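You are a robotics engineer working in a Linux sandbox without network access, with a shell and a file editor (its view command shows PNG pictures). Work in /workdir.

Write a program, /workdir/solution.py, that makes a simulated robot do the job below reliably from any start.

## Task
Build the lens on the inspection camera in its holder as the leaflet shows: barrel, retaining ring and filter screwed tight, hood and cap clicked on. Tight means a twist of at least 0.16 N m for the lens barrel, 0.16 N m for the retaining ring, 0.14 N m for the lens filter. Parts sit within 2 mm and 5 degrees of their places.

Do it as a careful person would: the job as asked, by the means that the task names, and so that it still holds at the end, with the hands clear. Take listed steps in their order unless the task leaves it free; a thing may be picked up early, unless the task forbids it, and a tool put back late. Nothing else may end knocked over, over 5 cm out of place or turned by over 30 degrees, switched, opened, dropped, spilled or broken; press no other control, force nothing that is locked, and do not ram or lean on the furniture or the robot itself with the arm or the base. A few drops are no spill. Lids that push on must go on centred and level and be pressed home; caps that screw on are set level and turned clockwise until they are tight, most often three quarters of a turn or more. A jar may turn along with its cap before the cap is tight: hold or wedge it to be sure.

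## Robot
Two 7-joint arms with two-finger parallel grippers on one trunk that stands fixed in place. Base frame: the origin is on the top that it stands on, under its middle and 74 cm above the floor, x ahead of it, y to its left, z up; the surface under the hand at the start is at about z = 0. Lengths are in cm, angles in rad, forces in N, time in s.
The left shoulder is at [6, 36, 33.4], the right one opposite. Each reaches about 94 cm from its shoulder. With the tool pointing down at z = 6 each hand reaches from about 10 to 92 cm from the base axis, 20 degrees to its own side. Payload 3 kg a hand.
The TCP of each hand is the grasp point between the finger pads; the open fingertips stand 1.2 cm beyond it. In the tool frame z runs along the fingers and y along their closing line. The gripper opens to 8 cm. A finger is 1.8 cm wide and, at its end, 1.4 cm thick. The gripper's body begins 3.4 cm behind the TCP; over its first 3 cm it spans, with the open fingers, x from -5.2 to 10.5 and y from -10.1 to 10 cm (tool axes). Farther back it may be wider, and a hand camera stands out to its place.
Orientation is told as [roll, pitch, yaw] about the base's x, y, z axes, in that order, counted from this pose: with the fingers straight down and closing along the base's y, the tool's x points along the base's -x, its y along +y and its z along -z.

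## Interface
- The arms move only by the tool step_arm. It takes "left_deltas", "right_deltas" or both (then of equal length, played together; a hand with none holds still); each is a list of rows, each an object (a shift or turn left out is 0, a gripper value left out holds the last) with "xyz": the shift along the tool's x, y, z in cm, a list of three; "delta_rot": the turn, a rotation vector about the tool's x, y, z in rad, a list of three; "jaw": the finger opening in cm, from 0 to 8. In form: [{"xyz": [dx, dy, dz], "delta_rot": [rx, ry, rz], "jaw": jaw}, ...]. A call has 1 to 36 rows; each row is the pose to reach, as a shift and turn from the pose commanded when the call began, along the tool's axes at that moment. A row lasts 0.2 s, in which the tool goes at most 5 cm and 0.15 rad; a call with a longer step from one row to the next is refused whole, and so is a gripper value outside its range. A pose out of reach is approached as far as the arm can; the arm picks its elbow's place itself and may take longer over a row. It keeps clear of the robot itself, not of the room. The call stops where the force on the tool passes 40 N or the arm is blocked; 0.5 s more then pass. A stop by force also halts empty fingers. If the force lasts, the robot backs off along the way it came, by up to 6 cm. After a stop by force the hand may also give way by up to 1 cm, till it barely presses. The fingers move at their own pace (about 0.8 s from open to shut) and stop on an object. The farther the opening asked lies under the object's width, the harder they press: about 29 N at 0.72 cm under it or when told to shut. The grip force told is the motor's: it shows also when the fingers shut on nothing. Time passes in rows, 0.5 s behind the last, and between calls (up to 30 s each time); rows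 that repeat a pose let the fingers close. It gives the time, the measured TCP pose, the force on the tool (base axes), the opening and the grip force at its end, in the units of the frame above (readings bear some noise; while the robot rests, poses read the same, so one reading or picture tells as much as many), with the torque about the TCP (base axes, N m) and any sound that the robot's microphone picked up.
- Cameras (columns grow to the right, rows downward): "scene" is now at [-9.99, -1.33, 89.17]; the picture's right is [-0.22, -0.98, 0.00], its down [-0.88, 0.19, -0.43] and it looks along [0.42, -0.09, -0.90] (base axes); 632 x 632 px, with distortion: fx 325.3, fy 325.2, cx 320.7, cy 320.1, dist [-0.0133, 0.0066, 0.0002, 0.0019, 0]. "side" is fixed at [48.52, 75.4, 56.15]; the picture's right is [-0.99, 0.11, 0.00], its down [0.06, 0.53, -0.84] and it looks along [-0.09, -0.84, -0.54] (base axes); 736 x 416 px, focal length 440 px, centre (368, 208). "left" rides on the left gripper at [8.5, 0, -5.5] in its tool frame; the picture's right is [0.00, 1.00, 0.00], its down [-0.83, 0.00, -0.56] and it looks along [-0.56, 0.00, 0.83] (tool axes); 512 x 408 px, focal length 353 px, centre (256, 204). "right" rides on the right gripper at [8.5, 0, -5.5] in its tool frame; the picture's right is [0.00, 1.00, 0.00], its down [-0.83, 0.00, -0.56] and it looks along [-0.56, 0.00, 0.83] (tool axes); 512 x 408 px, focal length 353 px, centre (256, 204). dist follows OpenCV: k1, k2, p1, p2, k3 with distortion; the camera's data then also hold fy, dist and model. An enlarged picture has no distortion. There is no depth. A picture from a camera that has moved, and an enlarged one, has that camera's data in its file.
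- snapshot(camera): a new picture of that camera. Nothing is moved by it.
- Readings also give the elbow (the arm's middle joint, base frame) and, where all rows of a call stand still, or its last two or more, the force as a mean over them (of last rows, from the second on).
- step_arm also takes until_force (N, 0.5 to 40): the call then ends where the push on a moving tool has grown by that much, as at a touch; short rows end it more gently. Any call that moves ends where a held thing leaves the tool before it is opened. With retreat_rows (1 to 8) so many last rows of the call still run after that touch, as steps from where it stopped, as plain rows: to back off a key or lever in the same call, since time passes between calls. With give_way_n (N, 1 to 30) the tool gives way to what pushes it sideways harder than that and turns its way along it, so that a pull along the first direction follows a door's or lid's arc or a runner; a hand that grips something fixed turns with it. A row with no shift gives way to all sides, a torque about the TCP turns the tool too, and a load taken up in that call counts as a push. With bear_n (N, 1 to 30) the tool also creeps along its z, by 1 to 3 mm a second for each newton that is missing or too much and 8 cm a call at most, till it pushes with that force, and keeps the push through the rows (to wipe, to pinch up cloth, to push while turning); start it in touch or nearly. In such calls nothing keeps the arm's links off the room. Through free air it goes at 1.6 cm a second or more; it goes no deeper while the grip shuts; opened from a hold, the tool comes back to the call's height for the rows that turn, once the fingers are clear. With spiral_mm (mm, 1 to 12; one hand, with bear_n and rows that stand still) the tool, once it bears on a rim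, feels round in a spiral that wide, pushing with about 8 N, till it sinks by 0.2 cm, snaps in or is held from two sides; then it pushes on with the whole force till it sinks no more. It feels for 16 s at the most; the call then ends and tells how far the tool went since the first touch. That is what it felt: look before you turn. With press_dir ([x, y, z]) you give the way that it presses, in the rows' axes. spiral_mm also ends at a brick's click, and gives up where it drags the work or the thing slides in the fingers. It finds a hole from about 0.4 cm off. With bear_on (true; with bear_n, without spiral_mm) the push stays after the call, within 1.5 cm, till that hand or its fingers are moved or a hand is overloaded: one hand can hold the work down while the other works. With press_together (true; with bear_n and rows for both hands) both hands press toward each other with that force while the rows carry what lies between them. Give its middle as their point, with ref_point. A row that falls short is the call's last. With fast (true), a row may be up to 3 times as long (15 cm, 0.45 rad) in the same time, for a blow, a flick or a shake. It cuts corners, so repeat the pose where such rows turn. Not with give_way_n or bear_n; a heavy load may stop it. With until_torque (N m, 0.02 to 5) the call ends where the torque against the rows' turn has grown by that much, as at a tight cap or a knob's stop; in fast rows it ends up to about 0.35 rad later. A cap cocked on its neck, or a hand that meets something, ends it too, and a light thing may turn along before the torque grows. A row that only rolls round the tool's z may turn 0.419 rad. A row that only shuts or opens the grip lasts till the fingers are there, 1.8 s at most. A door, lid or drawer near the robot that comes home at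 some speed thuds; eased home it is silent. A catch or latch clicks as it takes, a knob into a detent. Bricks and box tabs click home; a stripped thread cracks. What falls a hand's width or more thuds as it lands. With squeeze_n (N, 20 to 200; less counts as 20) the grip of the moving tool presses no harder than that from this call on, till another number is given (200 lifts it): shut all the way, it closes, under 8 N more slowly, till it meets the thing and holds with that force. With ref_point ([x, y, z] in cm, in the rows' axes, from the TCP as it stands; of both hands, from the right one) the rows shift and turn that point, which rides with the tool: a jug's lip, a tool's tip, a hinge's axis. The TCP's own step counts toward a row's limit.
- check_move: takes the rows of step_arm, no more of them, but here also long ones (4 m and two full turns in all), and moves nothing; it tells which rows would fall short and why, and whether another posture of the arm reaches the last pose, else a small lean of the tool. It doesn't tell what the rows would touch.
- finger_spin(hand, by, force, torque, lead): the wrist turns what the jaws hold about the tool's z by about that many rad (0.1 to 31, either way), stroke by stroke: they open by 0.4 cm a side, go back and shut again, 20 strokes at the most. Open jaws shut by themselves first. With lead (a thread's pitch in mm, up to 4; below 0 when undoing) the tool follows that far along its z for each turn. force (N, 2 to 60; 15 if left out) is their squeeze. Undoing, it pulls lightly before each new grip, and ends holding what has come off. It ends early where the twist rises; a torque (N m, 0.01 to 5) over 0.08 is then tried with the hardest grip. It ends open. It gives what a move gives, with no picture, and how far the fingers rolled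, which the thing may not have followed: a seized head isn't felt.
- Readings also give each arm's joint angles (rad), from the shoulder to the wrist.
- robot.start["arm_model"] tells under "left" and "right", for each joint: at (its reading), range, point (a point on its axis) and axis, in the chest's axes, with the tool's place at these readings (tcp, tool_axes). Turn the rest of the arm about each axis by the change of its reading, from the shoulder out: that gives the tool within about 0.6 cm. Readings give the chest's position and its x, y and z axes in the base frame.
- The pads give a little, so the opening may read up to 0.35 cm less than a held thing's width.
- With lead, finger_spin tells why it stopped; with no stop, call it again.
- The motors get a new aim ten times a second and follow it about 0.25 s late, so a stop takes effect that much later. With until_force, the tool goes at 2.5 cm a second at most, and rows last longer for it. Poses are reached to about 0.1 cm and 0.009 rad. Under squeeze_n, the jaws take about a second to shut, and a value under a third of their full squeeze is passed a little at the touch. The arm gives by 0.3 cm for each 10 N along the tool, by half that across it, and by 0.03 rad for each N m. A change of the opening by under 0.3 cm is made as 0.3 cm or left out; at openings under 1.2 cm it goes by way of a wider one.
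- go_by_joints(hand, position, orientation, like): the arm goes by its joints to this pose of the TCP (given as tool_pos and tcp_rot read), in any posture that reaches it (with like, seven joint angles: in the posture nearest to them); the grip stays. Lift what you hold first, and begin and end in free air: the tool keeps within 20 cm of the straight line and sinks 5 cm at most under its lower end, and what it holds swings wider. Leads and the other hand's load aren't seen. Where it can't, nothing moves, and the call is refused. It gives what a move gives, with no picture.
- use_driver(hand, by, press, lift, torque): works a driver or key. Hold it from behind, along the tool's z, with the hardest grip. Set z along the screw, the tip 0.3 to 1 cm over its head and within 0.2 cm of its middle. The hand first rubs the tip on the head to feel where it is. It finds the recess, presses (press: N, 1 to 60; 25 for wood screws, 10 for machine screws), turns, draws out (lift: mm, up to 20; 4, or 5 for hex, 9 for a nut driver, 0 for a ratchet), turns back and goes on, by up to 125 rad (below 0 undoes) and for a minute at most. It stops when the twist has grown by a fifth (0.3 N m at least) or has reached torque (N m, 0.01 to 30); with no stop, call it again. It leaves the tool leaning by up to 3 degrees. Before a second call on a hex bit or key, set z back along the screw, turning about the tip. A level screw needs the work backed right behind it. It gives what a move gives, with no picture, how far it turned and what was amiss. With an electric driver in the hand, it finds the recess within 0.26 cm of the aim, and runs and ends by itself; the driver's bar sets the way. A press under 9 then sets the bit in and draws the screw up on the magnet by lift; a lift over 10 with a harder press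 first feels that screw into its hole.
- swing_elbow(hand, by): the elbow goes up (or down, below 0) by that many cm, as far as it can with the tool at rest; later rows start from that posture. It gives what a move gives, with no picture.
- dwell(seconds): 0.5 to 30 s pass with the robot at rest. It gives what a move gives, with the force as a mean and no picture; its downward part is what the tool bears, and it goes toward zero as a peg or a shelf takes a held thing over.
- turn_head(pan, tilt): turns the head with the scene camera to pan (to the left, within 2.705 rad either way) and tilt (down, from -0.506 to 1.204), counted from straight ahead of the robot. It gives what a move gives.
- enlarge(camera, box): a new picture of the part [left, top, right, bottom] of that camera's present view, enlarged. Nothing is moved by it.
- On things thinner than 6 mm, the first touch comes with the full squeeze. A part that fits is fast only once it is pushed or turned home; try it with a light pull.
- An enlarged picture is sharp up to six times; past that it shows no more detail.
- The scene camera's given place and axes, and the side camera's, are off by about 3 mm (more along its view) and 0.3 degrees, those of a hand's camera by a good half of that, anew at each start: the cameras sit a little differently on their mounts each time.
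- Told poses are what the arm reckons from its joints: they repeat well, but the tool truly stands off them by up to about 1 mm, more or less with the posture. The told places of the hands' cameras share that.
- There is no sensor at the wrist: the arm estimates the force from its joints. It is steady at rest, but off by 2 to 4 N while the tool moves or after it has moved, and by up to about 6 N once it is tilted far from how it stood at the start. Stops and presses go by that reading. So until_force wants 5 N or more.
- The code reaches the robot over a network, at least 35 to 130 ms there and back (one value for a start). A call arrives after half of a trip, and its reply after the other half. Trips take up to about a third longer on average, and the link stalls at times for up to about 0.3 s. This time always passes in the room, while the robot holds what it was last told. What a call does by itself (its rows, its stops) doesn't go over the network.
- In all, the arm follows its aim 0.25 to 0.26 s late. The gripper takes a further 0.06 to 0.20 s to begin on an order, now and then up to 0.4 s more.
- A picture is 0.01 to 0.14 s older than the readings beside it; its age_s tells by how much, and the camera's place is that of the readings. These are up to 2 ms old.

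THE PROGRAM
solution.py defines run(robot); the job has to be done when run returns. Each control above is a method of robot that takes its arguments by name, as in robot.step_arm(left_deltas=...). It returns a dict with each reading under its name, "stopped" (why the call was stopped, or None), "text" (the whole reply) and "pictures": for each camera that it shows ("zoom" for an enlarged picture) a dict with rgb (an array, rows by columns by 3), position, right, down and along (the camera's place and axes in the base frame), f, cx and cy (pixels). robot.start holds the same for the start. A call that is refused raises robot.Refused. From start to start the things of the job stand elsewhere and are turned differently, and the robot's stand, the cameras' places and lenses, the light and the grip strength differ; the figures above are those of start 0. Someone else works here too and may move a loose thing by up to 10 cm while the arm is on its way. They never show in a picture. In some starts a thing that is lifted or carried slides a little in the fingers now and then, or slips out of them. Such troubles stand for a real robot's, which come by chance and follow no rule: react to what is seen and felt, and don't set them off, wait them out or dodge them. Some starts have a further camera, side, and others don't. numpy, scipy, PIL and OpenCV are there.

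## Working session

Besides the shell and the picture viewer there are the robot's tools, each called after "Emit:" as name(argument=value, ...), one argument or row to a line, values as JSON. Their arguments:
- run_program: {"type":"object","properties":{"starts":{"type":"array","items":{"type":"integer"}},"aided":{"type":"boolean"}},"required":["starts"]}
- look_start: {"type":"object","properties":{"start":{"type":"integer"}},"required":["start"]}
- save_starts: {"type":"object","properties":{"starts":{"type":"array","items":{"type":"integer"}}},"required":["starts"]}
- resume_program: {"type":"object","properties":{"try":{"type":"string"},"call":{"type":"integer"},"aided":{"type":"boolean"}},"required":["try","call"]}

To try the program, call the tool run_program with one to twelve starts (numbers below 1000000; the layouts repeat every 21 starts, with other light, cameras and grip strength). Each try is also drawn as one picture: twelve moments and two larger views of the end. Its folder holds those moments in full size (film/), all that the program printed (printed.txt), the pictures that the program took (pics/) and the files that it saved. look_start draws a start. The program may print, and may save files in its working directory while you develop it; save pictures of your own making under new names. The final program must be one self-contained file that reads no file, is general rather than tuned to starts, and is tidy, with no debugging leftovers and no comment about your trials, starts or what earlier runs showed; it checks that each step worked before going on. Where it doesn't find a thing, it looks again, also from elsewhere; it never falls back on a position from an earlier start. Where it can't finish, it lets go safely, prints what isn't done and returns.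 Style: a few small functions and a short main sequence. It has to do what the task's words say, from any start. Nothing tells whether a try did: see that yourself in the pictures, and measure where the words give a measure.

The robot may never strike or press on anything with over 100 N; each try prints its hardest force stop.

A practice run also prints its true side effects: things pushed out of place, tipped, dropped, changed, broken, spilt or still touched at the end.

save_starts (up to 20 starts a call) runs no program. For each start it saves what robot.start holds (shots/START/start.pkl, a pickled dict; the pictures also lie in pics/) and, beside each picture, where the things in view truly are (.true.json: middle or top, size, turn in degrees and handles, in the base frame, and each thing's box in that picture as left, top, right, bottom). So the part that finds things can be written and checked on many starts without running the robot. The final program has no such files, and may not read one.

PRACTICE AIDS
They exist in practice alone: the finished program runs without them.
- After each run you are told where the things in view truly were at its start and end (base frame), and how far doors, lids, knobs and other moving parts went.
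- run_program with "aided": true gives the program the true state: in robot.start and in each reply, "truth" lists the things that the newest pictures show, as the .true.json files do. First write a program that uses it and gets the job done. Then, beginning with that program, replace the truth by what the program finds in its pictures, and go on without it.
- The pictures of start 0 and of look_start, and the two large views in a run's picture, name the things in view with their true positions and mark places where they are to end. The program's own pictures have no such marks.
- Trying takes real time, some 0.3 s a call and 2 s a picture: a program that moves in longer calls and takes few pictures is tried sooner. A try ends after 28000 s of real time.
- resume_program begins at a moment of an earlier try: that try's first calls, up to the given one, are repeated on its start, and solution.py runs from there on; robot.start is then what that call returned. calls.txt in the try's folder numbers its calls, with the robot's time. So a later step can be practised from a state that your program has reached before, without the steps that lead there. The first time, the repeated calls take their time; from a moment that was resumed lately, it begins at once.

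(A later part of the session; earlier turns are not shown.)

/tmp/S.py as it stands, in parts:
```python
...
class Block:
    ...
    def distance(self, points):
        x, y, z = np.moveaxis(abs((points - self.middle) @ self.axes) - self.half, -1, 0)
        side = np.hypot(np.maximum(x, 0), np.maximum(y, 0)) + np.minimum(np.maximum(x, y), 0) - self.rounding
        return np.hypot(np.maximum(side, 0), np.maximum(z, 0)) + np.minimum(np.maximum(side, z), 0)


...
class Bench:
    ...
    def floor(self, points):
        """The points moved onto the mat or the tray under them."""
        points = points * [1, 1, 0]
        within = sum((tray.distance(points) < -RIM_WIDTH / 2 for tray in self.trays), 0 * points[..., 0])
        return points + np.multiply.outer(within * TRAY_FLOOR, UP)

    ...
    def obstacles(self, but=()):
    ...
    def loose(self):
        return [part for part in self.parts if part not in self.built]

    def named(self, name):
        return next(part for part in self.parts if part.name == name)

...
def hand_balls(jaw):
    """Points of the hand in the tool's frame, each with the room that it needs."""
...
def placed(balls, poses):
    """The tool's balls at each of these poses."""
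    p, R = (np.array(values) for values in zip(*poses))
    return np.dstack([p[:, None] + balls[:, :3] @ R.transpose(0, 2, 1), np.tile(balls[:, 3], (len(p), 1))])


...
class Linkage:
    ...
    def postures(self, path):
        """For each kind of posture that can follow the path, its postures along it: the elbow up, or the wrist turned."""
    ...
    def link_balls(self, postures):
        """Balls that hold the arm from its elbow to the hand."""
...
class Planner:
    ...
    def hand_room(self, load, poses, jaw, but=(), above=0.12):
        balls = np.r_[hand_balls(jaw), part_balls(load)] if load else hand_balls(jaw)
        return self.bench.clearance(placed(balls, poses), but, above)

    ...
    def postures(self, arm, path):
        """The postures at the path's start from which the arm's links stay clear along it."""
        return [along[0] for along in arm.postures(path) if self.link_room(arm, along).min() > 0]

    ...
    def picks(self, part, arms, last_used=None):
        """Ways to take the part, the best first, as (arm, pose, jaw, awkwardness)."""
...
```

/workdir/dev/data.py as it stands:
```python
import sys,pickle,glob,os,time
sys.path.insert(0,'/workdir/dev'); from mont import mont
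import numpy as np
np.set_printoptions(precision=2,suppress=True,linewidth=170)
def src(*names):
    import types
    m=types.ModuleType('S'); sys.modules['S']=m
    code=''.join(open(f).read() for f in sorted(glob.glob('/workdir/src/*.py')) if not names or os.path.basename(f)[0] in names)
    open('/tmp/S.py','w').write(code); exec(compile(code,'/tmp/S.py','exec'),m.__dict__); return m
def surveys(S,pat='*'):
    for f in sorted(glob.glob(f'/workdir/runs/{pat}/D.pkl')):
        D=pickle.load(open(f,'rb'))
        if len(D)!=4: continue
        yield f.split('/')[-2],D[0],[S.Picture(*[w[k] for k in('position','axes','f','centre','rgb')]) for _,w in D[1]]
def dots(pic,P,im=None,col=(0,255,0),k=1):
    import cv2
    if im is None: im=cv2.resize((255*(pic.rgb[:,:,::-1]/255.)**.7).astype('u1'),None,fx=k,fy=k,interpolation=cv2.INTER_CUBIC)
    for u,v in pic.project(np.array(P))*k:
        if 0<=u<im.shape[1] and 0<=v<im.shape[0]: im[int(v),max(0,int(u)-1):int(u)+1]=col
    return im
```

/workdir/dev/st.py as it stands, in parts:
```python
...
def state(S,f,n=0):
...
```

```bash
cd /workdir; for r in runs/046_start*; do echo == $r; grep -n "^   !\|TROUBLE\|thud\|crack\|refused" $r/log.txt | grep -v "touch$" | cut -c1-260; done
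```

```text
== runs/046_start35
30:TROUBLE 239 Trouble('the short spacer is not where it was')
72:  refused [58.29 34.61 27.62] [-0.54 -0.12  0.51  2.44  0.87  0.61 -0.85]
73:  refused [48.99 42.28 13.22] [-0.62  0.06  0.55  2.65  1.45  0.23 -1.33]
106:  refused [ 39.74 -26.62  16.62] [ 0.46 -0.2   0.    2.8   2.29  0.   -2.69]
131:   ! 622 finger_spin the twist at the wrist rose to the torque asked for
139:TROUBLE 633 Trouble('something bars the way to the iris ring')
148:TROUBLE 749 Trouble('something bars the way to the iris ring')
158:  refused [ 40.16 -45.06  16.79] [-0.06 -0.2   0.    2.8   2.24  0.    1.01]
168:  refused [ 44.84 -24.66   8.62] [-0.03  0.22  0.51  2.66  1.5  -0.07 -2.13]
209:   ! 1010 finger_spin the twist at the wrist rose to the torque asked for
217:  refused [ 39.35 -24.03   9.75] [ 0.1   0.    0.35  2.86  0.99  0.2  -0.55]
224:   ! 1048 finger_spin the twist at the wrist rose to the torque asked for
== runs/046_start37
43:  refused [42.25 33.27 10.08] [-0.18  0.01  0.37  2.84  1.06  0.18 -1.06]
132:   ! 510 finger_spin the twist at the wrist rose to the torque asked for
150:  refused [ 35.17 -15.78  16.89] [ 0.81 -0.2   0.    2.8   2.22  0.   -0.89]
180:   ! 640 finger_spin the twist at the wrist rose to the torque asked for
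194:   ! 675 finger_spin the twist at the wrist rose to the torque asked for
216:  refused [52.24 23.92 14.53] [-0.01  0.11  0.34  2.57  1.17  0.2  -0.52]
== runs/046_start38
22:  refused [40.02 43.41 16.54] [-0.03 -0.2   0.    2.8   2.32  0.   -1.36]
62:TROUBLE 327 Trouble('the third lens cell is not where it was')
89:  refused [19.64  2.2   9.77] [ 0.98  0.03  0.32  2.83  1.01  0.19 -0.86]
126:   ! 626 finger_spin the twist at the wrist rose to the torque asked for
145:  refused [29.94 14.03  4.5 ] [ 1.41  0.29 -0.46  2.66  2.6   0.11 -2.35]
182:   ! 778 finger_spin the twist at the wrist rose to the torque asked for
190:  refused [ 41.9  -15.64  16.5 ] [-0.01 -0.14  0.59  2.77  0.97  0.33 -1.56]
197:   ! 813 finger_spin the twist at the wrist rose to the torque asked for
== runs/046_start39
17:  refused [24.17 25.66 10.1 ] [ 1.28  0.59  0.    1.85 -0.    0.7   1.28]
18:  refused [24.17 25.66 10.1 ] [ 1.28  0.59  0.    1.85 -0.    0.7   1.28]
19:  refused [24.17 25.66 10.1 ] [ 1.28  0.59  0.    1.85 -0.    0.7   1.28]
20:  refused [24.17 25.66 10.1 ] [1.28 0.59 0.   1.85 0.   0.69 1.28]
21:  refused [24.17 25.66 10.1 ] [ 1.28  0.59  0.    1.85 -0.    0.7   1.28]
22:  refused [24.17 25.66 10.1 ] [1.28 0.59 0.   1.85 0.   0.69 1.28]
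23:  refused [24.17 25.66 10.1 ] [ 1.28  0.59  0.    1.85 -0.    0.7  -1.86]
24:  refused [24.17 25.66 10.1 ] [ 1.28  0.59  0.    1.85 -0.    0.7  -1.86]
25:  refused [24.91 25.36 10.48] [ 1.25  0.59  0.03  1.85 -0.02  0.71 -1.6 ]
26:  refused [24.17 25.66 10.1 ] [ 1.28  0.59  0.    1.85  0.    0.69 -1.86]
27:  refused [24.89 25.36 10.47] [ 1.25  0.59  0.03  1.85 -0.02  0.7  -1.6 ]
28:  refused [24.17 25.66 10.1 ] [ 1.28  0.59  0.    1.85 -0.    0.69 -1.86]
29:  refused [24.92 25.35 10.47] [ 1.25  0.59  0.03  1.85 -0.02  0.7  -1.6 ]
30:  refused [24.17 25.66 10.1 ] [ 1.28  0.59  0.    1.85 -0.    0.7  -1.86]
31:  refused [24.91 25.36 10.48] [ 1.25  0.59  0.03  1.85 -0.02  0.71 -1.6 ]
32:  refused [24.17 25.66 10.1 ] [ 1.28  0.59  0.    1.85  0.    0.69 -1.86]
33:  refused [24.89 25.36 10.47] [ 1.25  0.59  0.03  1.85 -0.02  0.7  -1.6 ]
34:  refused [24.17 25.66 10.1 ] [ 1.28  0.59  0.    1.85 -0.    0.69 -1.86]
35:  refused [24.92 25.35 10.47] [ 1.25  0.59  0.03  1.85 -0.02  0.7  -1.6 ]
36:  refused [24.17 25.66 10.1 ] [ 1.28  0.59  0.    1.85 -0.    0.7   1.28]
37:  refused [24.17 25.66 10.1 ] [ 1.28  0.59  0.    1.85 -0.    0.7   1.28]
38:  refused [24.17 25.66 10.1 ] [ 1.28  0.59  0.    1.85 -0.    0.7   1.28]
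39:  refused [24.17 25.66 10.1 ] [1.28 0.59 0.   1.85 0.   0.69 1.28]
40:  refused [24.17 25.66 10.1 ] [ 1.28  0.59  0.    1.85 -0.    0.7   1.28]
41:  refused [24.17 25.66 10.1 ] [1.28 0.59 0.   1.85 0.   0.69 1.28]
42:  refused [24.17 25.66 10.1 ] [ 1.28  0.59  0.    1.85 -0.    0.7  -1.86]
43:  refused [24.17 25.66 10.1 ] [ 1.28  0.59  0.    1.85 -0.    0.7  -1.86]
44:  refused [24.89 25.3  10.46] [ 1.24  0.58  0.03  1.86 -0.02  0.71 -1.6 ]
45:  refused [24.17 25.66 10.1 ] [ 1.28  0.59  0.    1.85  0.    0.69 -1.86]
46:  refused [24.88 25.3  10.46] [ 1.24  0.58  0.03  1.86 -0.02  0.7  -1.6 ]
47:  refused [24.17 25.66 10.1 ] [ 1.28  0.59  0.    1.85 -0.    0.69 -1.86]
48:  refused [24.91 25.29 10.46] [ 1.24  0.58  0.03  1.86 -0.02  0.7  -1.6 ]
49:  refused [24.17 25.66 10.1 ] [ 1.28  0.59  0.    1.85 -0.    0.7  -1.86]
50:  refused [24.89 25.3  10.46] [ 1.24  0.58  0.03  1.86 -0.02  0.71 -1.6 ]
51:  refused [24.17 25.66 10.1 ] [ 1.28  0.59  0.    1.85  0.    0.69 -1.86]
52:  refused [24.88 25.3  10.46] [ 1.24  0.58  0.03  1.86 -0.02  0.7  -1.6 ]
53:  refused [24.17 25.66 10.1 ] [ 1.28  0.59  0.    1.85 -0.    0.69 -1.86]
54:  refused [24.91 25.29 10.46] [ 1.24  0.58  0.03  1.86 -0.02  0.7  -1.6 ]
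55:  refused [24.17 25.66 10.45] [ 1.28  0.59  0.    1.85 -0.    0.7   1.28]
56:  refused [24.17 25.66 10.45] [ 1.28  0.59  0.    1.85 -0.    0.7   1.28]
57:  refused [24.17 25.66 10.45] [ 1.28  0.59  0.    1.85 -0.    0.7   1.28]
58:  refused [24.17 25.66 10.45] [1.28 0.59 0.   1.85 0.   0.7  1.28]
59:  refused [24.17 25.66 10.45] [ 1.28  0.59  0.    1.85 -0.    0.7   1.28]
60:  refused [24.17 25.66 10.45] [1.28 0.59 0.   1.85 0.   0.7  1.28]
61:  refused [23.13 25.66 10.  ] [ 1.32  0.58  0.    1.89 -0.28  0.65 -1.59]
62:  refused [23.13 25.66 10.  ] [ 1.32  0.58  0.    1.89 -0.28  0.65 -1.59]
63:  refused [23.13 25.66 10.  ] [ 1.32  0.58  0.    1.89 -0.28  0.65 -1.59]
64:  refused [23.13 25.66 10.  ] [ 1.32  0.58  0.    1.89 -0.29  0.64 -1.59]
65:  refused [23.13 25.66 10.  ] [ 1.32  0.58  0.    1.89 -0.28  0.65 -1.59]
66:  refused [23.13 25.66 10.  ] [ 1.32  0.58  0.    1.89 -0.28  0.65 -1.59]
67:  refused [23.13 25.66 10.  ] [ 1.32  0.58  0.    1.89 -0.29  0.64 -1.59]
68:  refused [23.13 25.66 10.  ] [ 1.32  0.58  0.    1.89 -0.28  0.65 -1.59]
69:  refused [24.17 25.66 10.45] [ 1.28  0.59  0.    1.85 -0.    0.7  -1.86]
70:  refused [24.17 25.41 10.38] [ 1.27  0.58  0.02  1.87 -0.15  0.68 -1.6 ]
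71:  refused [24.17 25.66 10.45] [ 1.28  0.59  0.    1.85  0.    0.7  -1.86]
72:  refused [24.15 25.41 10.37] [ 1.27  0.58  0.02  1.87 -0.15  0.68 -1.6 ]
73:  refused [24.17 25.66 10.45] [ 1.28  0.59  0.    1.85 -0.    0.7  -1.86]
74:  refused [24.18 25.41 10.37] [ 1.27  0.58  0.02  1.87 -0.15  0.68 -1.6 ]
75:  refused [24.17 25.66 10.45] [ 1.28  0.59  0.    1.85 -0.    0.7  -1.86]
76:  refused [24.17 25.41 10.38] [ 1.27  0.58  0.02  1.87 -0.15  0.68 -1.6 ]
77:  refused [24.17 25.66 10.45] [ 1.28  0.59  0.    1.85  0.    0.7  -1.86]
78:  refused [24.15 25.41 10.37] [ 1.27  0.58  0.02  1.87 -0.15  0.68 -1.6 ]
79:  refused [24.17 25.66 10.45] [ 1.28  0.59  0.    1.85 -0.    0.7  -1.86]
80:  refused [24.18 25.41 10.37] [ 1.27  0.58  0.02  1.87 -0.15  0.68 -1.6 ]
106:  refused [40.8   6.77 10.65] [ 0.46  0.18  0.34  2.64  0.86  0.08 -1.  ]
118:  refused [40.8   6.77 10.65] [ 0.46  0.18  0.34  2.64  0.86  0.08 -1.  ]
184:   ! 540 step_arm stopped in row 3 (right hand): the arm was blocked (forearm on something outside); the commanded pose is now the measured one
186:TROUBLE 540 Trouble('something is in the way of the lens barrel')
188:  refused [ 30.58 -20.92   5.54] [ 1.02  0.39 -0.58  2.53 -2.6  -0.35  1.41]
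192:TROUBLE 553 Trouble("the right hand did not arrive: stopped in row 5 (right hand): the force on the tool changed by as much as was asked; the commanded pose now lies on the row's line, as far along as the tool got")
194:  refused [ 31.88 -16.79  15.28] [ 0.56 -0.2   0.    2.8  -2.85  0.    1.91]
195:  refused [ 31.88 -16.79  15.28] [ 0.56 -0.2   0.    2.8  -2.85  0.    1.91]
219:   ! 634 finger_spin the twist at the wrist rose to the torque asked for
257:  refused [ 46.14 -21.92  10.65] [ 0.02  0.21  0.53  2.6   1.62 -0.12 -1.57]
285:   ! 803 finger_spin the twist at the wrist rose to the torque asked for
302:  refused [ 43.66 -15.67  11.57] [ 0.31  0.1   0.32  2.68  1.17  0.11 -1.15]
309:   ! 864 finger_spin the twist at the wrist rose to the torque asked for
== runs/046_start40
130:   ! 500 finger_spin the twist at the wrist rose to the torque asked for
175:   ! 617 finger_spin the twist at the wrist rose to the torque asked for
189:   ! 650 finger_spin the twist at the wrist rose to the torque asked for
== runs/046_start41
32:TROUBLE 236 Trouble('something bars the way to the short spacer')
36:TROUBLE 362 Trouble('the short spacer is not where it was')
54:   ! 530 step_arm stopped in row 6 (left hand): the force on the tool passed its limit at 40 N (the readings are from after the stop); the commanded pose is now the measured one
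72:  refused [45.03 19.42 11.26] [ 0.22  0.1   0.3   2.69  1.16  0.12 -0.71]
140:   ! 779 finger_spin the twist at the wrist rose to the torque asked for
149:  refused [ 39.99 -51.4   14.51] [-0.44 -0.03  0.33  2.78  1.72 -0.14 -0.71]
150:  refused [ 45.58 -52.34  21.22] [-0.2  -0.2   0.    2.8   1.21  0.   -1.56]
190:  refused [ 38.45 -21.04  12.04] [-0.08  0.01  0.79  2.77  1.81 -0.07 -1.7 ]
197:   ! 941 finger_spin the twist at the wrist rose to the torque asked for
211:   ! 974 finger_spin the twist at the wrist rose to the torque asked for
219:  refused [ 42.36 -23.31  13.19] [-0.17 -0.07  0.63  2.81  1.22  0.22 -1.08]
```

```bash
cd /workdir && grep -n -B12 -A6 "TROUBLE" runs/046_start35/log.txt | cut -c1-260 | sed -n 1,90p
```

```text
18-  [12] inspect rear lens cell 0.6 [ 0.12 -0.09  0.  ] [0. 0. 1.] | true [39.2, 26.1] [0.8, 2.2] 0 seen [39.28 26.06] 0.8
19-  [13] inspect rear lens cell 0.55 [-0.  0.  0.] [0. 0. 1.] | true [39.2, 26.1] [0.8, 2.2] 0 seen [39.28 26.06] 0.8
20-  down [ 0.07 -0.   -0.04]
21-  gap 3.31 22.3
22-  [14] held rear lens cell 0.73 [ 0.01  0.03 -0.02] [1.06 0.85 0.02] | free 0.75 [ 0.03  0.03 -0.04] [0.87 0.99 0.02] gap 3.31 | true [33.5, -6.9] [6.6, 8.0] 0 seen [33.62 -7.  ] 6.64
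23-  [15] top camera's mount 0.84 [ 0.01  0.01 -0.  ]
24-   ! 215 step_arm stopped in row 6 (left hand): touch
25-  lowered [0.04 0.02 0.09] [-0.5 -0.2  1.4] gap 3.31
26-  [16] seat rear lens cell 0.79 [ 0.01 -0.01 -0.02] [0.09 0.24] | true [30.8, -2.8] [4.8, 6.2] 0 seen [30.87 -2.85] 4.78
27-STATE 1 call 218 clock 214.0
28-take short spacer left twist 1.05 z [-0.64  0.37 -0.67] jaw 4.8 awkward 4.68 [ 5.95 17.85  1.92]
29-  [17] inspect short spacer 0.0 [0. 0. 0.] [0. 0. 1.] | true [10.3, 13.5] [0.0, 1.2] 0 seen [ 5.51 18.1 ] 0.0
30:TROUBLE 239 Trouble('the short spacer is not where it was')
31-no way to viewpoint right 22 50 90 0
32-no way to viewpoint right 24 54 0 55
33-located 47 [] [('short spacer', array([10.36, 13.28,  0.6 ]), array([0., 0., 1.]), np.float64(0.67))]
34-take short spacer left twist -0.54 z [ 0.  0. -1.] jaw 4.8 awkward 0.0 [10.36 13.28  1.8 ]
35-  [18] inspect short spacer 0.58 [-0.07  0.21  0.  ] [0. 0. 1.] | true [10.3, 13.5] [0.0, 1.2] 0 seen [10.3  13.48] 0.0
36-  [19] inspect short spacer 0.55 [ 0.02 -0.03  0.  ] [0. 0. 1.] | true [10.3, 13.5] [0.0, 1.2] 0 seen [10.32 13.45] 0.0
--
127-   ! 615 step_arm stopped in row 21 (right hand): touch
128-  lowered [-0.    0.05  0.35] [-0.3  0.3  0.9] gap 4.06
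129-  [60] seat lens barrel 0.53 [ 0.05  0.06 -0.06] [0.09 0.47] | true [30.8, -2.8] [4.7, 12.9] 0 seen [30.91 -2.68] 4.64
130-  spin 13.0 6 [-0.03  0.22 -0.23] [-0.9 -0.2]
131-   ! 622 finger_spin the twist at the wrist rose to the torque asked for
132-  spin 11.89 6 [-0.09  0.25 -0.11] [-0.2  1.4]
133-STATE 8 call 622 clock 964.9
134-take iris ring right twist -0.55 z [-0.74  0.   -0.67] jaw 6.2 awkward 4.68 [ 19.36 -44.13   2.02]
135-  [61] inspect iris ring 0.66 [-0.01  0.03  0.  ] [0. 0. 1.] | true [18.8, -44.1] [0.0, 1.4] 0 seen [ 18.85 -44.11] 0.0
136-  [62] inspect iris ring 0.61 [-0.   -0.02  0.  ] [0. 0. 1.] | true [18.8, -44.1] [0.0, 1.4] 0 seen [ 18.84 -44.12] 0.0
137-   ! 633 step_arm stopped in row 5 (right hand): touch
138-  down [0.1  0.06 0.5 ]
139:TROUBLE 633 Trouble('something bars the way to the iris ring')
140-no way to viewpoint right 22 50 90 0
141-no way to viewpoint right 24 54 0 55
142-located 38 [] [('iris ring', array([ 18.87, -44.15,   0.7 ]), array([0., 0., 1.]), np.float64(0.65))]
143-take iris ring right twist -0.55 z [-0.74  0.   -0.67] jaw 6.2 awkward 4.68 [ 19.37 -44.15   2.02]
144-  [63] inspect iris ring 0.68 [-0.03  0.04  0.  ] [0. 0. 1.] | true [18.8, -44.1] [0.0, 1.4] 0 seen [ 18.84 -44.11] 0.0
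145-  [64] inspect iris ring 0.66 [-0.01  0.02  0.  ] [0. 0. 1.] | true [18.8, -44.1] [0.0, 1.4] 0 seen [ 18.82 -44.09] 0.0
146-   ! 749 step_arm stopped in row 5 (right hand): touch
147-  down [0.01 0.02 0.52]
148:TROUBLE 749 Trouble('something bars the way to the iris ring')
149-no way to viewpoint right 22 50 90 0
150-no way to viewpoint right 24 54 0 55
151-located 41 [] [('iris ring', array([ 18.89, -44.16,   0.7 ]), array([0., 0., 1.]), np.float64(0.66))]
152-take iris ring right twist 2.93 z [-0.16  0.06 -0.98] jaw 6.2 awkward 3.35 [ 18.89 -44.16   1.89]
153-  [65] inspect iris ring 0.54 [-0.05  0.04  0.  ] [0. 0. 1.] | true [18.8, -44.1] [0.0, 1.4] 0 seen [ 18.84 -44.12] 0.0
154-  [66] inspect iris ring 0.4 [-0.06  0.02  0.  ] [0. 0. 1.] | true [18.8, -44.1] [0.0, 1.4] 0 seen [ 18.79 -44.1 ] 0.0
```

```bash
cd /workdir && grep -n -B14 -A8 "TROUBLE" runs/046_start39/log.txt | cut -c1-300
```

```text
172-   ! 508 step_arm stopped in row 6 (right hand): touch
173-  lowered [ 0.04  0.06 -0.05] [-1.1  2.5  2.9] gap 3.27
174-  [54] seat front lens cell 0.8 [-0.07 -0.03 -0.01] [0.26 0.42] | true [30.7, 2.2] [11.1, 12.7] 0 seen [30.73  2.13] 11.09
175-STATE 7 call 511 clock 515.2
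176-take lens barrel right twist -0.33 z [-0.02  0.5  -0.87] jaw 6.18 awkward 2.4 [14.6  -7.62  2.15]
177-  [55] inspect lens barrel 0.65 [-0.01  0.25 -0.  ] [ 0.04 -1.   -0.04] | true [14.5, -5.4] [-0.3, 4.8] 93 seen [14.52 -5.27] 2.43
178-  [56] inspect lens barrel 0.61 [ 0.01 -0.05  0.  ] [ 0.04 -1.   -0.04] | true [14.5, -5.4] [-0.3, 4.8] 93 seen [14.52 -5.31] 2.43
179-  down [-0.04  0.02  0.01]
180-  gap 4.03 23.4
181-  [57] held lens barrel 0.26 [ 0.15 -0.02 -0.06] [0.55 0.04 1.08] | free 0.57 [ 0.37 -0.16  0.71] [-3.11  1.06 -5.21] gap 4.03 | true [14.5, -5.4] [2.1, 7.3] 92 seen [14.5 -5.5] 4.88
182-  [58] held lens barrel 0.09 [-0.2   0.03 -0.01] [-0.04  0.2  -0.05] | free 0.33 [-2.15  0.44 -3.62] [ 9.42 -3.14 37.14] gap 4.03 | true [30.2, -14.2] [2.6, 11.4] 6 seen [ 30.08 -14.11] 2.6
183-put down 1.54 [-0.68  0.73  0.09] [ 30.41 -14.51   8.03] axis [-0.  0.  1.] fall 0
184-   ! 540 step_arm stopped in row 3 (right hand): the arm was blocked (forearm on something outside); the commanded pose is now the measured one
185-  set [0.05 0.04 0.82]
186:TROUBLE 540 Trouble('something is in the way of the lens barrel')
187-  [59] held lens barrel 0.27 [0.19 0.13 0.08] [ 0.01 -1.04 -0.6 ] | free 0.29 [0.4  0.98 0.77] [ -1.15 -10.32  -8.17] gap 4.03 | true [29.7, -13.7] [5.3, 14.8] 33 seen [ 30.12 -13.9 ] 4.67
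188-  refused [ 30.58 -20.92   5.54] [ 1.02  0.39 -0.58  2.53 -2.6  -0.35  1.41]
189-  [60] held lens barrel 0.0 [0. 0. 0.] [0. 0. 0.] | free 0.33 [ 0.74 -0.85 -2.85] [-11.11   7.36  29.35] gap 4.03 | true [30.4, -19.1] [0.8, 8.8] 63 seen [ 29.97 -18.02] 5.37
190-put down -1.26 [ 0.14 -0.54 -0.83] [ 30.58 -20.67   4.46] axis [ 0.17 -0.98 -0.04] fall 0
191-   ! 553 step_arm stopped in row 5 (right hand): touch
192:TROUBLE 553 Trouble("the right hand did not arrive: stopped in row 5 (right hand): the force on the tool changed by as much as was asked; the commanded pose now lies on the row's line, as far along as the tool got")
193-  [61] held lens barrel 0.0 [0. 0. 0.] [0. 0. 0.] | free 0.29 [-1.43  1.53  0.35] [  6.42 -10.63 -11.58] gap 4.03 | true [30.1, -19.0] [2.4, 10.2] 66 seen [ 29.98 -17.88] 6.75
194-  refused [ 31.88 -16.79  15.28] [ 0.56 -0.2   0.    2.8  -2.85  0.    1.91]
195-  refused [ 31.88 -16.79  15.28] [ 0.56 -0.2   0.    2.8  -2.85  0.    1.91]
196-  [62] held lens barrel 0.28 [ 0.   -0.04 -0.  ] [-0.05  0.28  0.19] | free 0.5 [ 1.64 -1.34  2.45] [  4.93   8.46 -22.36] gap 4.03 | true [31.8, -21.3] [1.4, 8.7] 71 seen [ 33.96 -22.  ] 5.22
197-put down 0.95 [ 0.04 -0.02 -1.  ] [ 32.18 -21.08   2.99] axis [-0.89  0.45 -0.04] fall 0
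198-  set [ 0.05 -0.07 -0.03]
199-take lens barrel right twist -2.15 z [ 0.7  -0.36 -0.62] jaw 6.18 awkward 1.63 [ 32.13 -21.05   2.95]
200-  [63] inspect lens barrel 0.58 [0.12 0.27 0.  ] [-0.91  0.42 -0.04] | true [34.0, -21.8] [0.3, 5.7] 93 seen [ 34.06 -21.86] 3.23
```

```bash
cd /workdir && sed -n 22,75p runs/046_start41/log.txt | cut -c1-300; sed -n 520,535p runs/046_start41/calls.txt | cut -c1-300
```

```text
  [14] held rear lens cell 0.8 [ 0.03 -0.    0.01] [ 0.39 -0.68  0.01] | free 0.82 [ 0.   -0.    0.03] [ 0.67 -0.69  0.01] gap 3.28 | true [27.9, -12.3] [6.6, 8.1] 0 seen [ 27.94 -12.23] 6.64
  [15] top camera's mount 0.79 [-0.    0.01 -0.  ]
   ! 221 step_arm stopped in row 6 (left hand): touch
  lowered [ 0.06 -0.02 -0.02] [-0.7 -1.1 -1.6] gap 3.28
  [16] seat rear lens cell 0.8 [0.04 0.02 0.  ] [-0.61 -0.4 ] | true [25.9, -7.8] [4.8, 6.2] 0 seen [25.88 -7.72] 4.8
STATE 1 call 224 clock 231.4
take short spacer left twist 0.75 z [-0.73  0.13 -0.67] jaw 8 awkward 4.68 [14.88 24.12  1.92]
  [17] inspect short spacer 0.63 [-0.03 -0.02  0.  ] [0. 0. 1.] | true [14.6, 26.0] [0.0, 1.2] 0 seen [14.7  26.11] 0.0
  [18] inspect short spacer 0.53 [-0.02  0.05  0.  ] [0. 0. 1.] | true [14.6, 26.0] [0.0, 1.2] 0 seen [14.68 26.16] 0.0
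  down [ 0.06 -0.05  2.03]
TROUBLE 236 Trouble('something bars the way to the short spacer')
located 43 [] [('short spacer', array([14.8, 26.4,  0.6]), array([0., 0., 1.]), np.float64(0.56))]
take short spacer right twist 1.6 z [-0.73  0.13 -0.67] jaw 8 awkward 4.68 [14.95 24.39  1.92]
  [19] inspect short spacer 0.0 [0. 0. 0.] [0. 0. 1.] | true [10.6, 19.0] [0.0, 1.2] 0 seen [14.8 26.4] 0.0
TROUBLE 362 Trouble('the short spacer is not where it was')
located 43 [] [('short spacer', array([10.75, 19.37,  0.6 ]), array([0., 0., 1.]), np.float64(0.58))]
take short spacer right twist -0.09 z [ 0.    0.42 -0.91] jaw 4.8 awkward 3.87 [10.75 19.37  1.92]
  [20] inspect short spacer 0.63 [-0.18 -0.31  0.  ] [0. 0. 1.] | true [10.6, 19.0] [0.0, 1.2] 0 seen [10.58 19.07] 0.0
  [21] inspect short spacer 0.75 [0.02 0.   0.  ] [0. 0. 1.] | true [10.6, 19.0] [0.0, 1.2] 0 seen [10.59 19.07] 0.0
  down [ 0.05 -0.   -0.02]
  gap 3.31 26.9
  [22] held short spacer 0.49 [-0.25  0.    0.13] [-0.02  0.54  0.01] | free 0.54 [-0.48 -0.08  0.32] [ 1.    3.66 -0.32] gap 3.31 | true [10.6, 19.0] [2.6, 3.8] 0 seen [10.63 19.31] 2.52
  [23] held short spacer 0.48 [-0.13  0.    0.03] [ 0.05 -0.77 -0.02] | free 0.61 [-0.34  0.1   0.19] [ 2.09 -1.56 -0.9 ] gap 3.31 | true [31.8, 13.8] [2.9, 4.1] 0 seen [32.1  14.09] 2.81
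put down 0.53 [ 0.36  0.23 -0.91] [31.77 13.77  2.78] axis [0. 0. 1.] fall 0
  set [0.08 0.01 0.  ]
take short spacer left twist 1.4 z [ 0.  0. -1.] jaw 4.8 awkward 0.0 [32.  14.   2.6]
  [24] inspect short spacer 0.72 [-0.21 -0.14  0.  ] [0. 0. 1.] | true [31.8, 13.8] [0.8, 2.0] 0 seen [31.79 13.86] 0.8
  [25] inspect short spacer 0.66 [ 0.02 -0.03  0.  ] [0. 0. 1.] | true [31.8, 13.8] [0.8, 2.0] 0 seen [31.81 13.83] 0.8
  down [0.05 0.06 0.  ]
  gap 3.24 27.0
  [26] held short spacer 0.62 [-0.01 -0.02 -0.01] [ 0.2  -0.44  0.  ] | free 0.62 [-0.01 -0.02 -0.01] [ 0.2  -0.44  0.  ] gap 3.24 | true [29.9, -10.6] [7.7, 8.9] 0 seen [ 29.93 -10.56] 7.7
  [27] top rear lens cell 0.79 [ 0.04 -0.01 -0.  ] | true [25.9, -7.8] [4.8, 6.2] 0 seen [25.89 -7.75] 4.8
   ! 530 step_arm stopped in row 6 (left hand): the force on the tool passed its limit at 40 N (the readings are from after the stop); the commanded pose is now the measured one
  lowered [ 0.01 -0.06  0.02] [-1.1  0.  -0.4] gap 3.24
  [28] seat short spacer 0.61 [-0.02 -0.03  0.04] [-0.26 -0.38] | true [25.8, -7.8] [5.8, 7.0] 0 seen [25.83 -7.78] 5.84
STATE 2 call 533 clock 876.5
take second lens cell left twist 0.81 z [-0.43 -0.51 -0.74] jaw 4.8 awkward 4.47 [23.42 37.13  1.94]
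  [29] inspect second lens cell 0.88 [-0.09 -0.23  0.  ] [0. 0. 1.] | true [23.0, 36.4] [0.0, 1.6] 0 seen [23.01 36.52] 0.0
  [30] inspect second lens cell 0.81 [ 0.03 -0.03  0.  ] [0. 0. 1.] | true [23.0, 36.4] [0.0, 1.6] 0 seen [23.04 36.49] 0.0
  down [ 0.05 -0.01  0.02]
  gap 3.28 26.3
  [31] held second lens cell 0.53 [0.   0.03 0.03] [-0.06 -0.32 -0.06] | free 0.81 [-0.44  0.05 -0.12] [10.82 -2.68 13.23] gap 3.28 | true [23.0, 36.4] [2.5, 4.1] 0 seen [23.04 36.46] 2.48
  [32] held second lens cell 0.68 [ 0.19 -0.   -0.13] [0.61 0.23 1.03] | free 0.78 [ 0.45 -0.06  0.16] [-10.35   2.93 -12.81] gap 3.28 | true [33.9, 44.1] [2.1, 4.7] 18 seen [34.04 44.03] 2.53
put down -1.03 [-0.63  0.58 -0.51] [34.55 43.52  2.31] axis [-0. -0.  1.] fall 0.49
  set [0.03 0.05 0.01]
take second lens cell left twist 0.77 z [ 0.  0. -1.] jaw 4.8 awkward 0.0 [34.  44.   1.8]
  [33] inspect second lens cell 0.72 [-0.32  0.34  0.  ] [0. 0. 1.] | true [33.6, 44.3] [0.0, 1.6] 0 seen [33.68 44.34] 0.0
  [34] inspect second lens cell 0.74 [0.01 0.01 0.  ] [0. 0. 1.] | true [33.6, 44.3] [0.0, 1.6] 0 seen [33.69 44.35] 0.0
  down [ 0.04  0.01 -0.03]
  gap 3.31 26.9
  refused [45.03 19.42 11.26] [ 0.22  0.1   0.3   2.69  1.16  0.12 -0.71]
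  [35] held second lens cell 0.81 [ 0.05 -0.01 -0.03] [-0.16 -0.64  0.  ] | free 0.82 [ 0.07 -0.01 -0.04] [-0.35 -0.56  0.01] gap 3.31 | true [27.9, -12.3] [8.5, 10.1] 0 seen [ 27.95 -12.24] 8.5
  [36] top short spacer 0.54 [ 0.03 -0.03 -0.  ] | true [25.8, -7.8] [5.8, 7.0] 0 seen [25.88 -7.77] 5.8
  lowered [0.01 0.03 0.03] [-1.7  1.3  0.8] gap 3.31
520 861.3 s check_move
521 861.5 s check_move
522 863.7 s go_by_joints
523 864.7 s go_by_joints
524 864.8 s check_move
525 864.9 s enlarge
526 867.8 s enlarge
527 870.9 s step_arm
528 871.8 s step_arm
529 872.6 s step_arm
530 874.6 s step_arm
531 875.7 s step_arm
532 876.5 s step_arm
533 876.6 s enlarge
534 877.8 s step_arm
535 882.3 s check_move
```

```bash
cd /workdir && cat dev/notes.py dev/st.py; ls runs/046_start35 runs/046_start35/film; ls shots | head -50
```

```text
# usage: notes.py run idx... -> out/n.png
from data import *
import cv2
def load(S,run):
    N=pickle.load(open(glob.glob(f'/workdir/runs/{run}*/notes.pkl')[-1] if not run.endswith('.pkl') else run,'rb')); out=[]
    P={p.name:p for p in S.PARTS+[S.MOUNT]}
    for what,name,foot,axis,among,d,fit in N:
        d=dict(d); d['rgb']=cv2.imdecode(d['rgb'],1)
        p=S.replace(P[name],foot=foot,axis=axis,among=[P[n].at(f) for n,f in among])
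        out.append((what,p,S.Picture(**d),fit))
    return out
def draw(S,p,pic,k=1,n=60):
    return dots(pic,S.outline(p,pic.position,n)[0],k=k)
if __name__=='__main__':
    S=src(); N=load(S,sys.argv[1]); sc=float(os.environ.get('SC',1)); cols=int(os.environ.get('COLS',3))
    I=[int(i) for i in sys.argv[2:]] or range(len(N))
    mont([draw(S,N[i][1],N[i][2]) if not os.environ.get('RAW') else dots(N[i][2],[N[i][1].top]) for i in I],cols,'/workdir/out/n.png',sc,[f'{i} {N[i][0]} {N[i][1].name} {N[i][3]:.2f}' for i in I])
# a job on the fake robot from a saved state
from fake import *
def state(S,f,n=0):
    st=pickle.load(open(f,'rb')); r=Fake(n)
    r.start={**r.start,'arm_model':st['model'],'chest position':st['chest'],**st['readings']}; r.R=dict(r.start); r.S=S
    r.arms={k:S.Arm(r,k,r.R) for k in('left','right')}
    job=S.Job(r); b=job.bench
    for p,(f_,a) in zip(b.parts,st['parts']): p.foot,p.axis=f_,a
    b.mount.foot,b.mount.axis,b.mount.patch=st['mount'],S.UP,None; b.built=b.parts[:st['built']]; b.trays=[S.Block(*t) for t in st['trays']]; b.leaflet=[S.Block(*t) for t in st['leaflet']]; b.limits=st['limits']
    for a,(e,m,o,aim,load) in zip(job.arms,st['arms']):
        a.mount=m
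        if a.name==st['active']: job.active=a
    return r,job,st
runs/046_start35:
calls.txt
film
film.png
log.txt
notes.pkl
pics
printed.txt
solution.py
state_0.pkl
state_1.pkl
state_10.pkl
state_11.pkl
state_12.pkl
state_13.pkl
state_14.pkl
state_15.pkl
state_2.pkl
state_3.pkl
state_4.pkl
state_5.pkl
state_6.pkl
state_7.pkl
state_8.pkl
state_9.pkl
state_end.pkl

runs/046_start35/film:
00_0s.png
01_46s.png
02_92s.png
03_164s.png
04_257s.png
05_413s.png
06_604s.png
07_746s.png
08_965s.png
09_1256s.png
10_1547s.png
11_1944s.png
0
1
10
11
12
13
14
15
16
17
18
19
2
20
3
4
5
6
7
8
9
```

View /workdir/runs/046_start41/film.png

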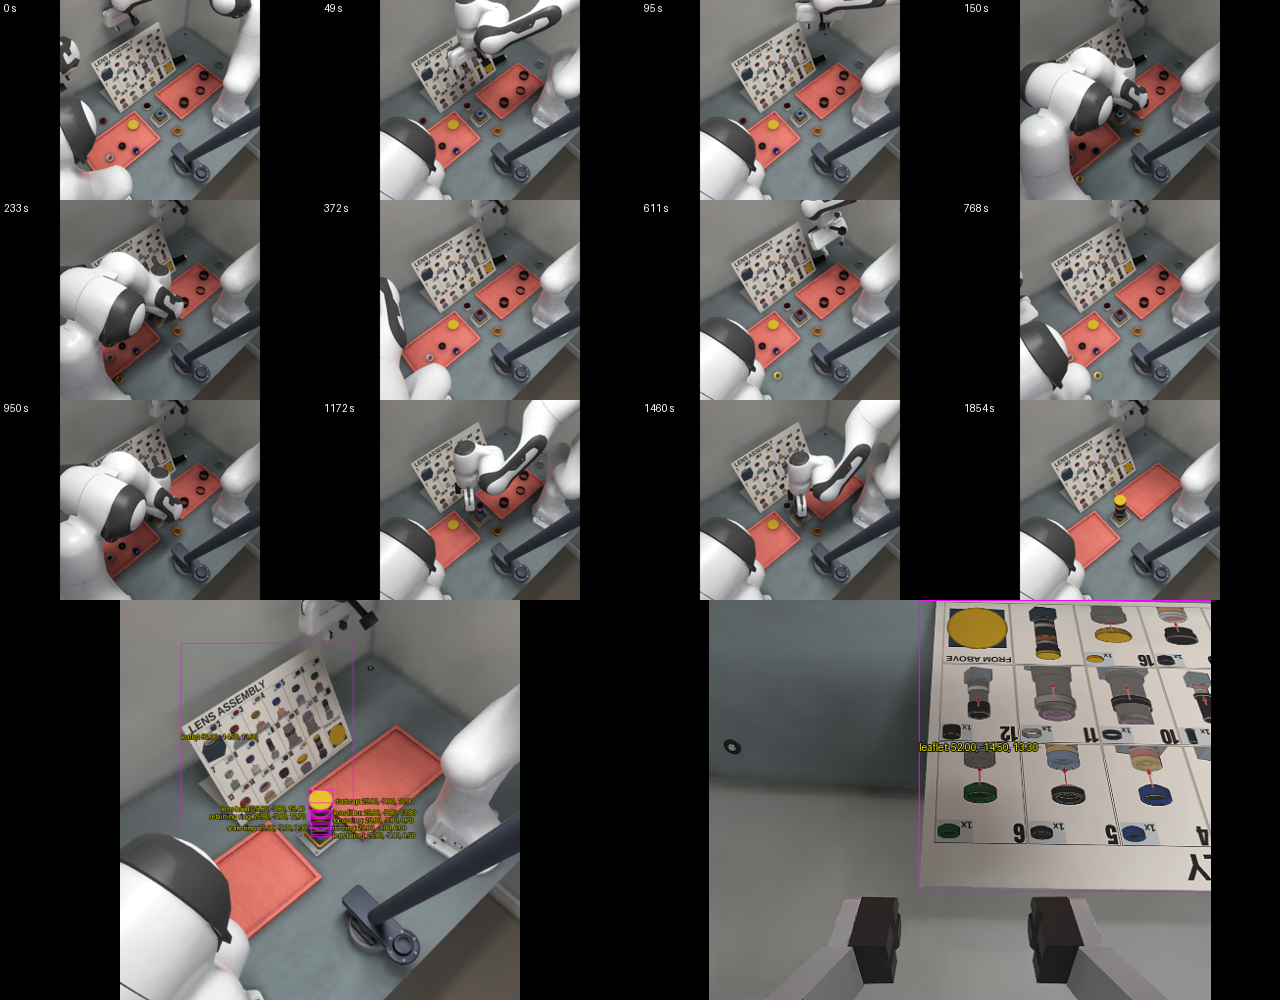

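```bash
cd /workdir/dev && cat > t60.py <<'EOF'
from st import *
S=src()
r,job,st=state(S,'/workdir/runs/046_start35/state_8.pkl',14)
b=job.bench
for t in b.trays: print(t.middle,t.half,np.degrees(np.arctan2(t.axes[1,0],t.axes[0,0])))
print(b.limits)
part=b.named('iris ring'); print(part.foot)
for p in b.loose(): print(p.name,p.foot)
pk=job.planner.picks(part,job.arms,job.active)
for arm,pose,jaw,aw in pk[:5]:
    print(arm.name,pose[0],pose[1][:,2],jaw,aw, job.planner.hand_room(None,[pose],jaw,[part]))
arm,pose,jaw,aw=[k for k in pk if abs(k[1][1][0,2]+0.74)<0.01 and abs(k[1][1][1,2])<0.01][0]
print(pose[1])
balls=S.placed(S.hand_balls(jaw),[pose])[0]
hb=S.hand_balls(jaw)
d=np.array([o.distance(balls[:,:3])-balls[:,3] for o in b.obstacles([part])])
i=np.argsort(d.min(0))[:8]
for k in i: print(hb[k],balls[k],d[:,k].min(),d[:,k].argmin())
fl=balls[:,2]-balls[:,3]-b.floor(balls[:,:3])[:,2]
for k in np.argsort(fl)[:10]: print('floor',hb[k],balls[k],fl[k])
for q in job.planner.postures(arm,[pose]):
    lb=arm.link_balls(q[None])[0]; print(q); print(np.c_[lb, np.min([o.distance(lb[:,:3])-lb[:,3] for o in b.obstacles()],0), lb[:,2]-lb[:,3]])
EOF
python3 t60.py; sed -n 625,640p ../runs/046_start35/calls.txt; ls ../runs/046_start35/pics | wc -l; SC=1 python3 notes.py 046_start35 61 62 65
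```

```text
[32.07 21.01  0.  ] (np.float64(16.491305797558635), np.float64(10.433617996383942), 1.7) 90.15902846125441
[ 32.19 -27.28   0.  ] (np.float64(17.58201971288824), np.float64(10.49241679607489), 1.7) 90.0923101005626
[-62.65  56.15]
[ 18.86 -44.13   0.  ]
iris ring [ 18.86 -44.13   0.  ]
scale ring [ 49.36 -37.64   0.  ]
focus ring [40.59 -1.1   0.  ]
retaining ring [ 10.36 -16.67   0.  ]
lens filter [ 26.73 -36.5    0.8 ]
lens hood [ 38.97 -18.8    0.8 ]
dust cap [36.59 32.66  0.8 ]
right [ 18.86 -44.13   1.97] [-0.31  0.   -0.95] 6.199999999999999 3.6283185307179586 [1.03]
right [ 18.86 -44.13   1.97] [-0.3   0.05 -0.95] 6.199999999999999 3.6283185307179586 [1.06]
right [ 18.86 -44.13   2.02] [-0.42  0.   -0.91] 6.199999999999999 3.8726646259971647 [1.31]
right [ 18.86 -44.13   2.02] [-0.42  0.07 -0.91] 6.199999999999999 3.8726646259971647 [0.95]
right [ 19.36 -44.13   2.02] [-0.74  0.   -0.67] 6.199999999999999 4.675516081914557 [0.61]
[[-0.67  0.   -0.74]
 [ 0.    1.    0.  ]
 [ 0.74  0.   -0.67]]
[-2.1   7.84 -3.8   0.5 ] [ 23.58 -36.29   3.     0.5 ] 0.6068797232313399 25
[-4.95 -1.8  -5.    0.45] [ 26.38 -45.93   1.69   0.45] 0.6105046994156507 16
[-4.95  1.8  -5.    0.45] [ 26.38 -42.33   1.69   0.45] 0.789490628339488 16
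[-2.1  0.  -3.8  0.5] [ 23.58 -44.13   3.     0.5 ] 0.8038792412214175 16
[-2.1   1.96 -3.8   0.5 ] [ 23.58 -42.17   3.     0.5 ] 0.9199202925698957 15
[-2.1   3.92 -3.8   0.5 ] [ 23.58 -40.21   3.     0.5 ] 0.9211735441313074 15
[-2.1   5.88 -3.8   0.5 ] [ 23.58 -38.25   3.     0.5 ] 0.9224327017579284 15
[-2.1  9.8 -3.8  0.5] [ 23.58 -34.33   3.     0.5 ] 0.9249686725074213 15
floor [-4.95  1.8  -5.    0.45] [ 26.38 -42.33   1.69   0.45] 0.43887321624147413
floor [-0.9  3.1  1.2  0. ] [ 19.07 -41.03   0.55   0.  ] 0.5499999999999998
floor [-0.9 -3.8  1.2  0. ] [ 19.07 -47.93   0.55   0.  ] 0.5499999999999998
floor [-0.9 -3.1  1.2  0. ] [ 19.07 -47.23   0.55   0.  ] 0.5499999999999998
floor [-0.9 -4.5  1.2  0. ] [ 19.07 -48.63   0.55   0.  ] 0.5499999999999998
floor [-0.9  4.5  1.2  0. ] [ 19.07 -39.63   0.55   0.  ] 0.5499999999999998
floor [-0.9  3.8  1.2  0. ] [ 19.07 -40.33   0.55   0.  ] 0.5499999999999998
floor [0.  3.1 1.2 0. ] [ 18.46 -41.03   1.22   0.  ] 1.2188303429296545
floor [0.  4.5 1.2 0. ] [ 18.46 -39.63   1.22   0.  ] 1.2188303429296545
floor [ 0.  -4.5  1.2  0. ] [ 18.46 -48.63   1.22   0.  ] 1.2188303429296545
[-0.35  0.31  0.    2.87 -0.36  0.8   0.02]
[[ 24.23 -36.74  61.05   6.    19.91  55.05]
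 [ 20.48 -47.08  61.05   6.     9.57  55.05]
 [ 29.95 -44.67  56.34   6.    11.98  50.34]
 [ 29.65 -44.56  47.35   6.    12.09  41.35]
 [ 29.2  -37.43  36.45   5.    10.62  31.45]
 [ 28.72 -36.75  22.46   6.     6.63  16.46]
 [ 28.8  -44.25  22.37   5.7    8.44  16.67]
 [ 28.96 -44.1   10.68   5.     3.98   5.68]
 [ 33.42 -44.11  14.69   5.5    7.49   9.19]
 [ 37.88 -44.12  18.71   5.5   11.51  13.21]]
[-0.35  0.3   0.    2.87 -0.36  0.81  0.02]
[[ 24.19 -36.72  61.07   6.    19.93  55.07]
 [ 20.44 -47.07  61.07   6.     9.58  55.07]
 [ 29.93 -44.66  56.39   6.    11.99  50.39]
 [ 29.64 -44.56  47.39   6.    12.09  41.39]
 [ 29.22 -37.43  36.48   5.    10.66  31.48]
 [ 28.78 -36.77  22.5    6.     6.69  16.5 ]
 [ 28.86 -44.27  22.41   5.7    8.51  16.71]
 [ 29.02 -44.13  10.72   5.     4.02   5.72]
 [ 33.47 -44.13  14.74   5.5    7.54   9.24]
 [ 37.93 -44.13  18.75   5.5   11.55  13.25]]
[-0.35  0.3   0.    2.87 -0.36  0.81  0.02]
[[ 24.18 -36.72  61.07   6.    19.93  55.07]
 [ 20.44 -47.06  61.07   6.     9.59  55.07]
 [ 29.92 -44.66  56.39   6.    11.99  50.39]
 [ 29.64 -44.55  47.4    6.    12.1   41.4 ]
 [ 29.22 -37.43  36.49   5.    10.66  31.49]
 [ 28.77 -36.77  22.5    6.     6.69  16.5 ]
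 [ 28.86 -44.27  22.41   5.7    8.51  16.71]
 [ 29.02 -44.13  10.73   5.     4.03   5.73]
 [ 33.47 -44.13  14.74   5.5    7.54   9.24]
 [ 37.93 -44.13  18.76   5.5   11.56  13.26]]
625 967.7 s check_move
626 967.8 s check_move
627 969.9 s go_by_joints
628 970.0 s check_move
629 971.1 s step_arm
630 971.2 s enlarge
631 972.3 s step_arm
632 972.4 s enlarge
633 974.4 s step_arm
634 975.5 s step_arm
635 975.6 s check_move
636 978.2 s go_by_joints
637 979.2 s step_arm
638 979.3 s snapshot
639 979.4 s enlarge
640 985.0 s enlarge
728
```

View /workdir/runs/046_start35/film.png

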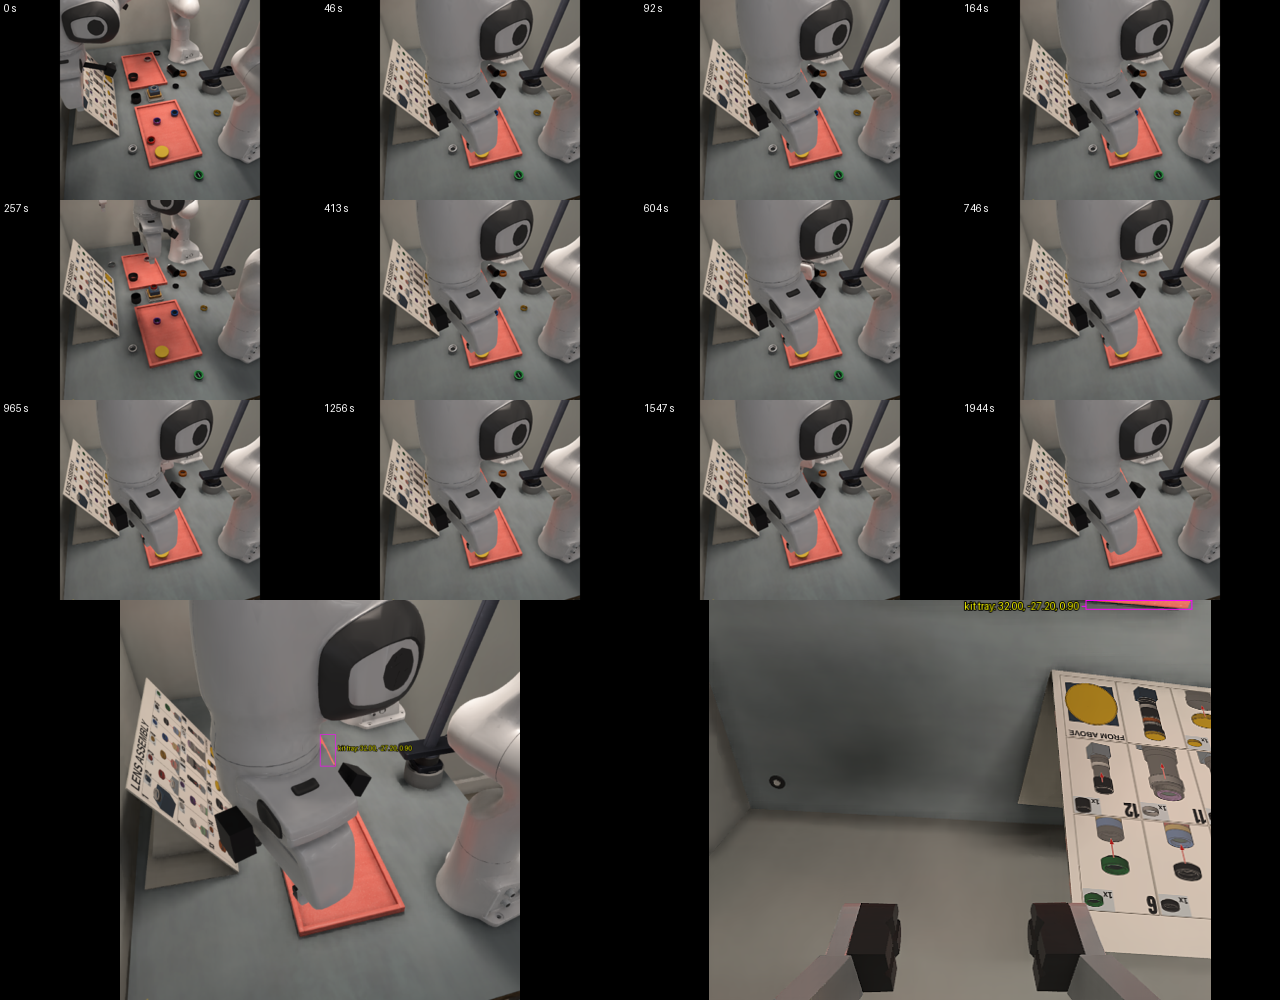

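```bash
cd /workdir/dev && SC=1 python3 notes.py 046_start39 57 58 59 60 61 62 && cp ../out/n.png ../out/n1.png && RAW=1 python3 notes.py 046_start39 57 58 59 60 61 62
```

```text
(no output)
```

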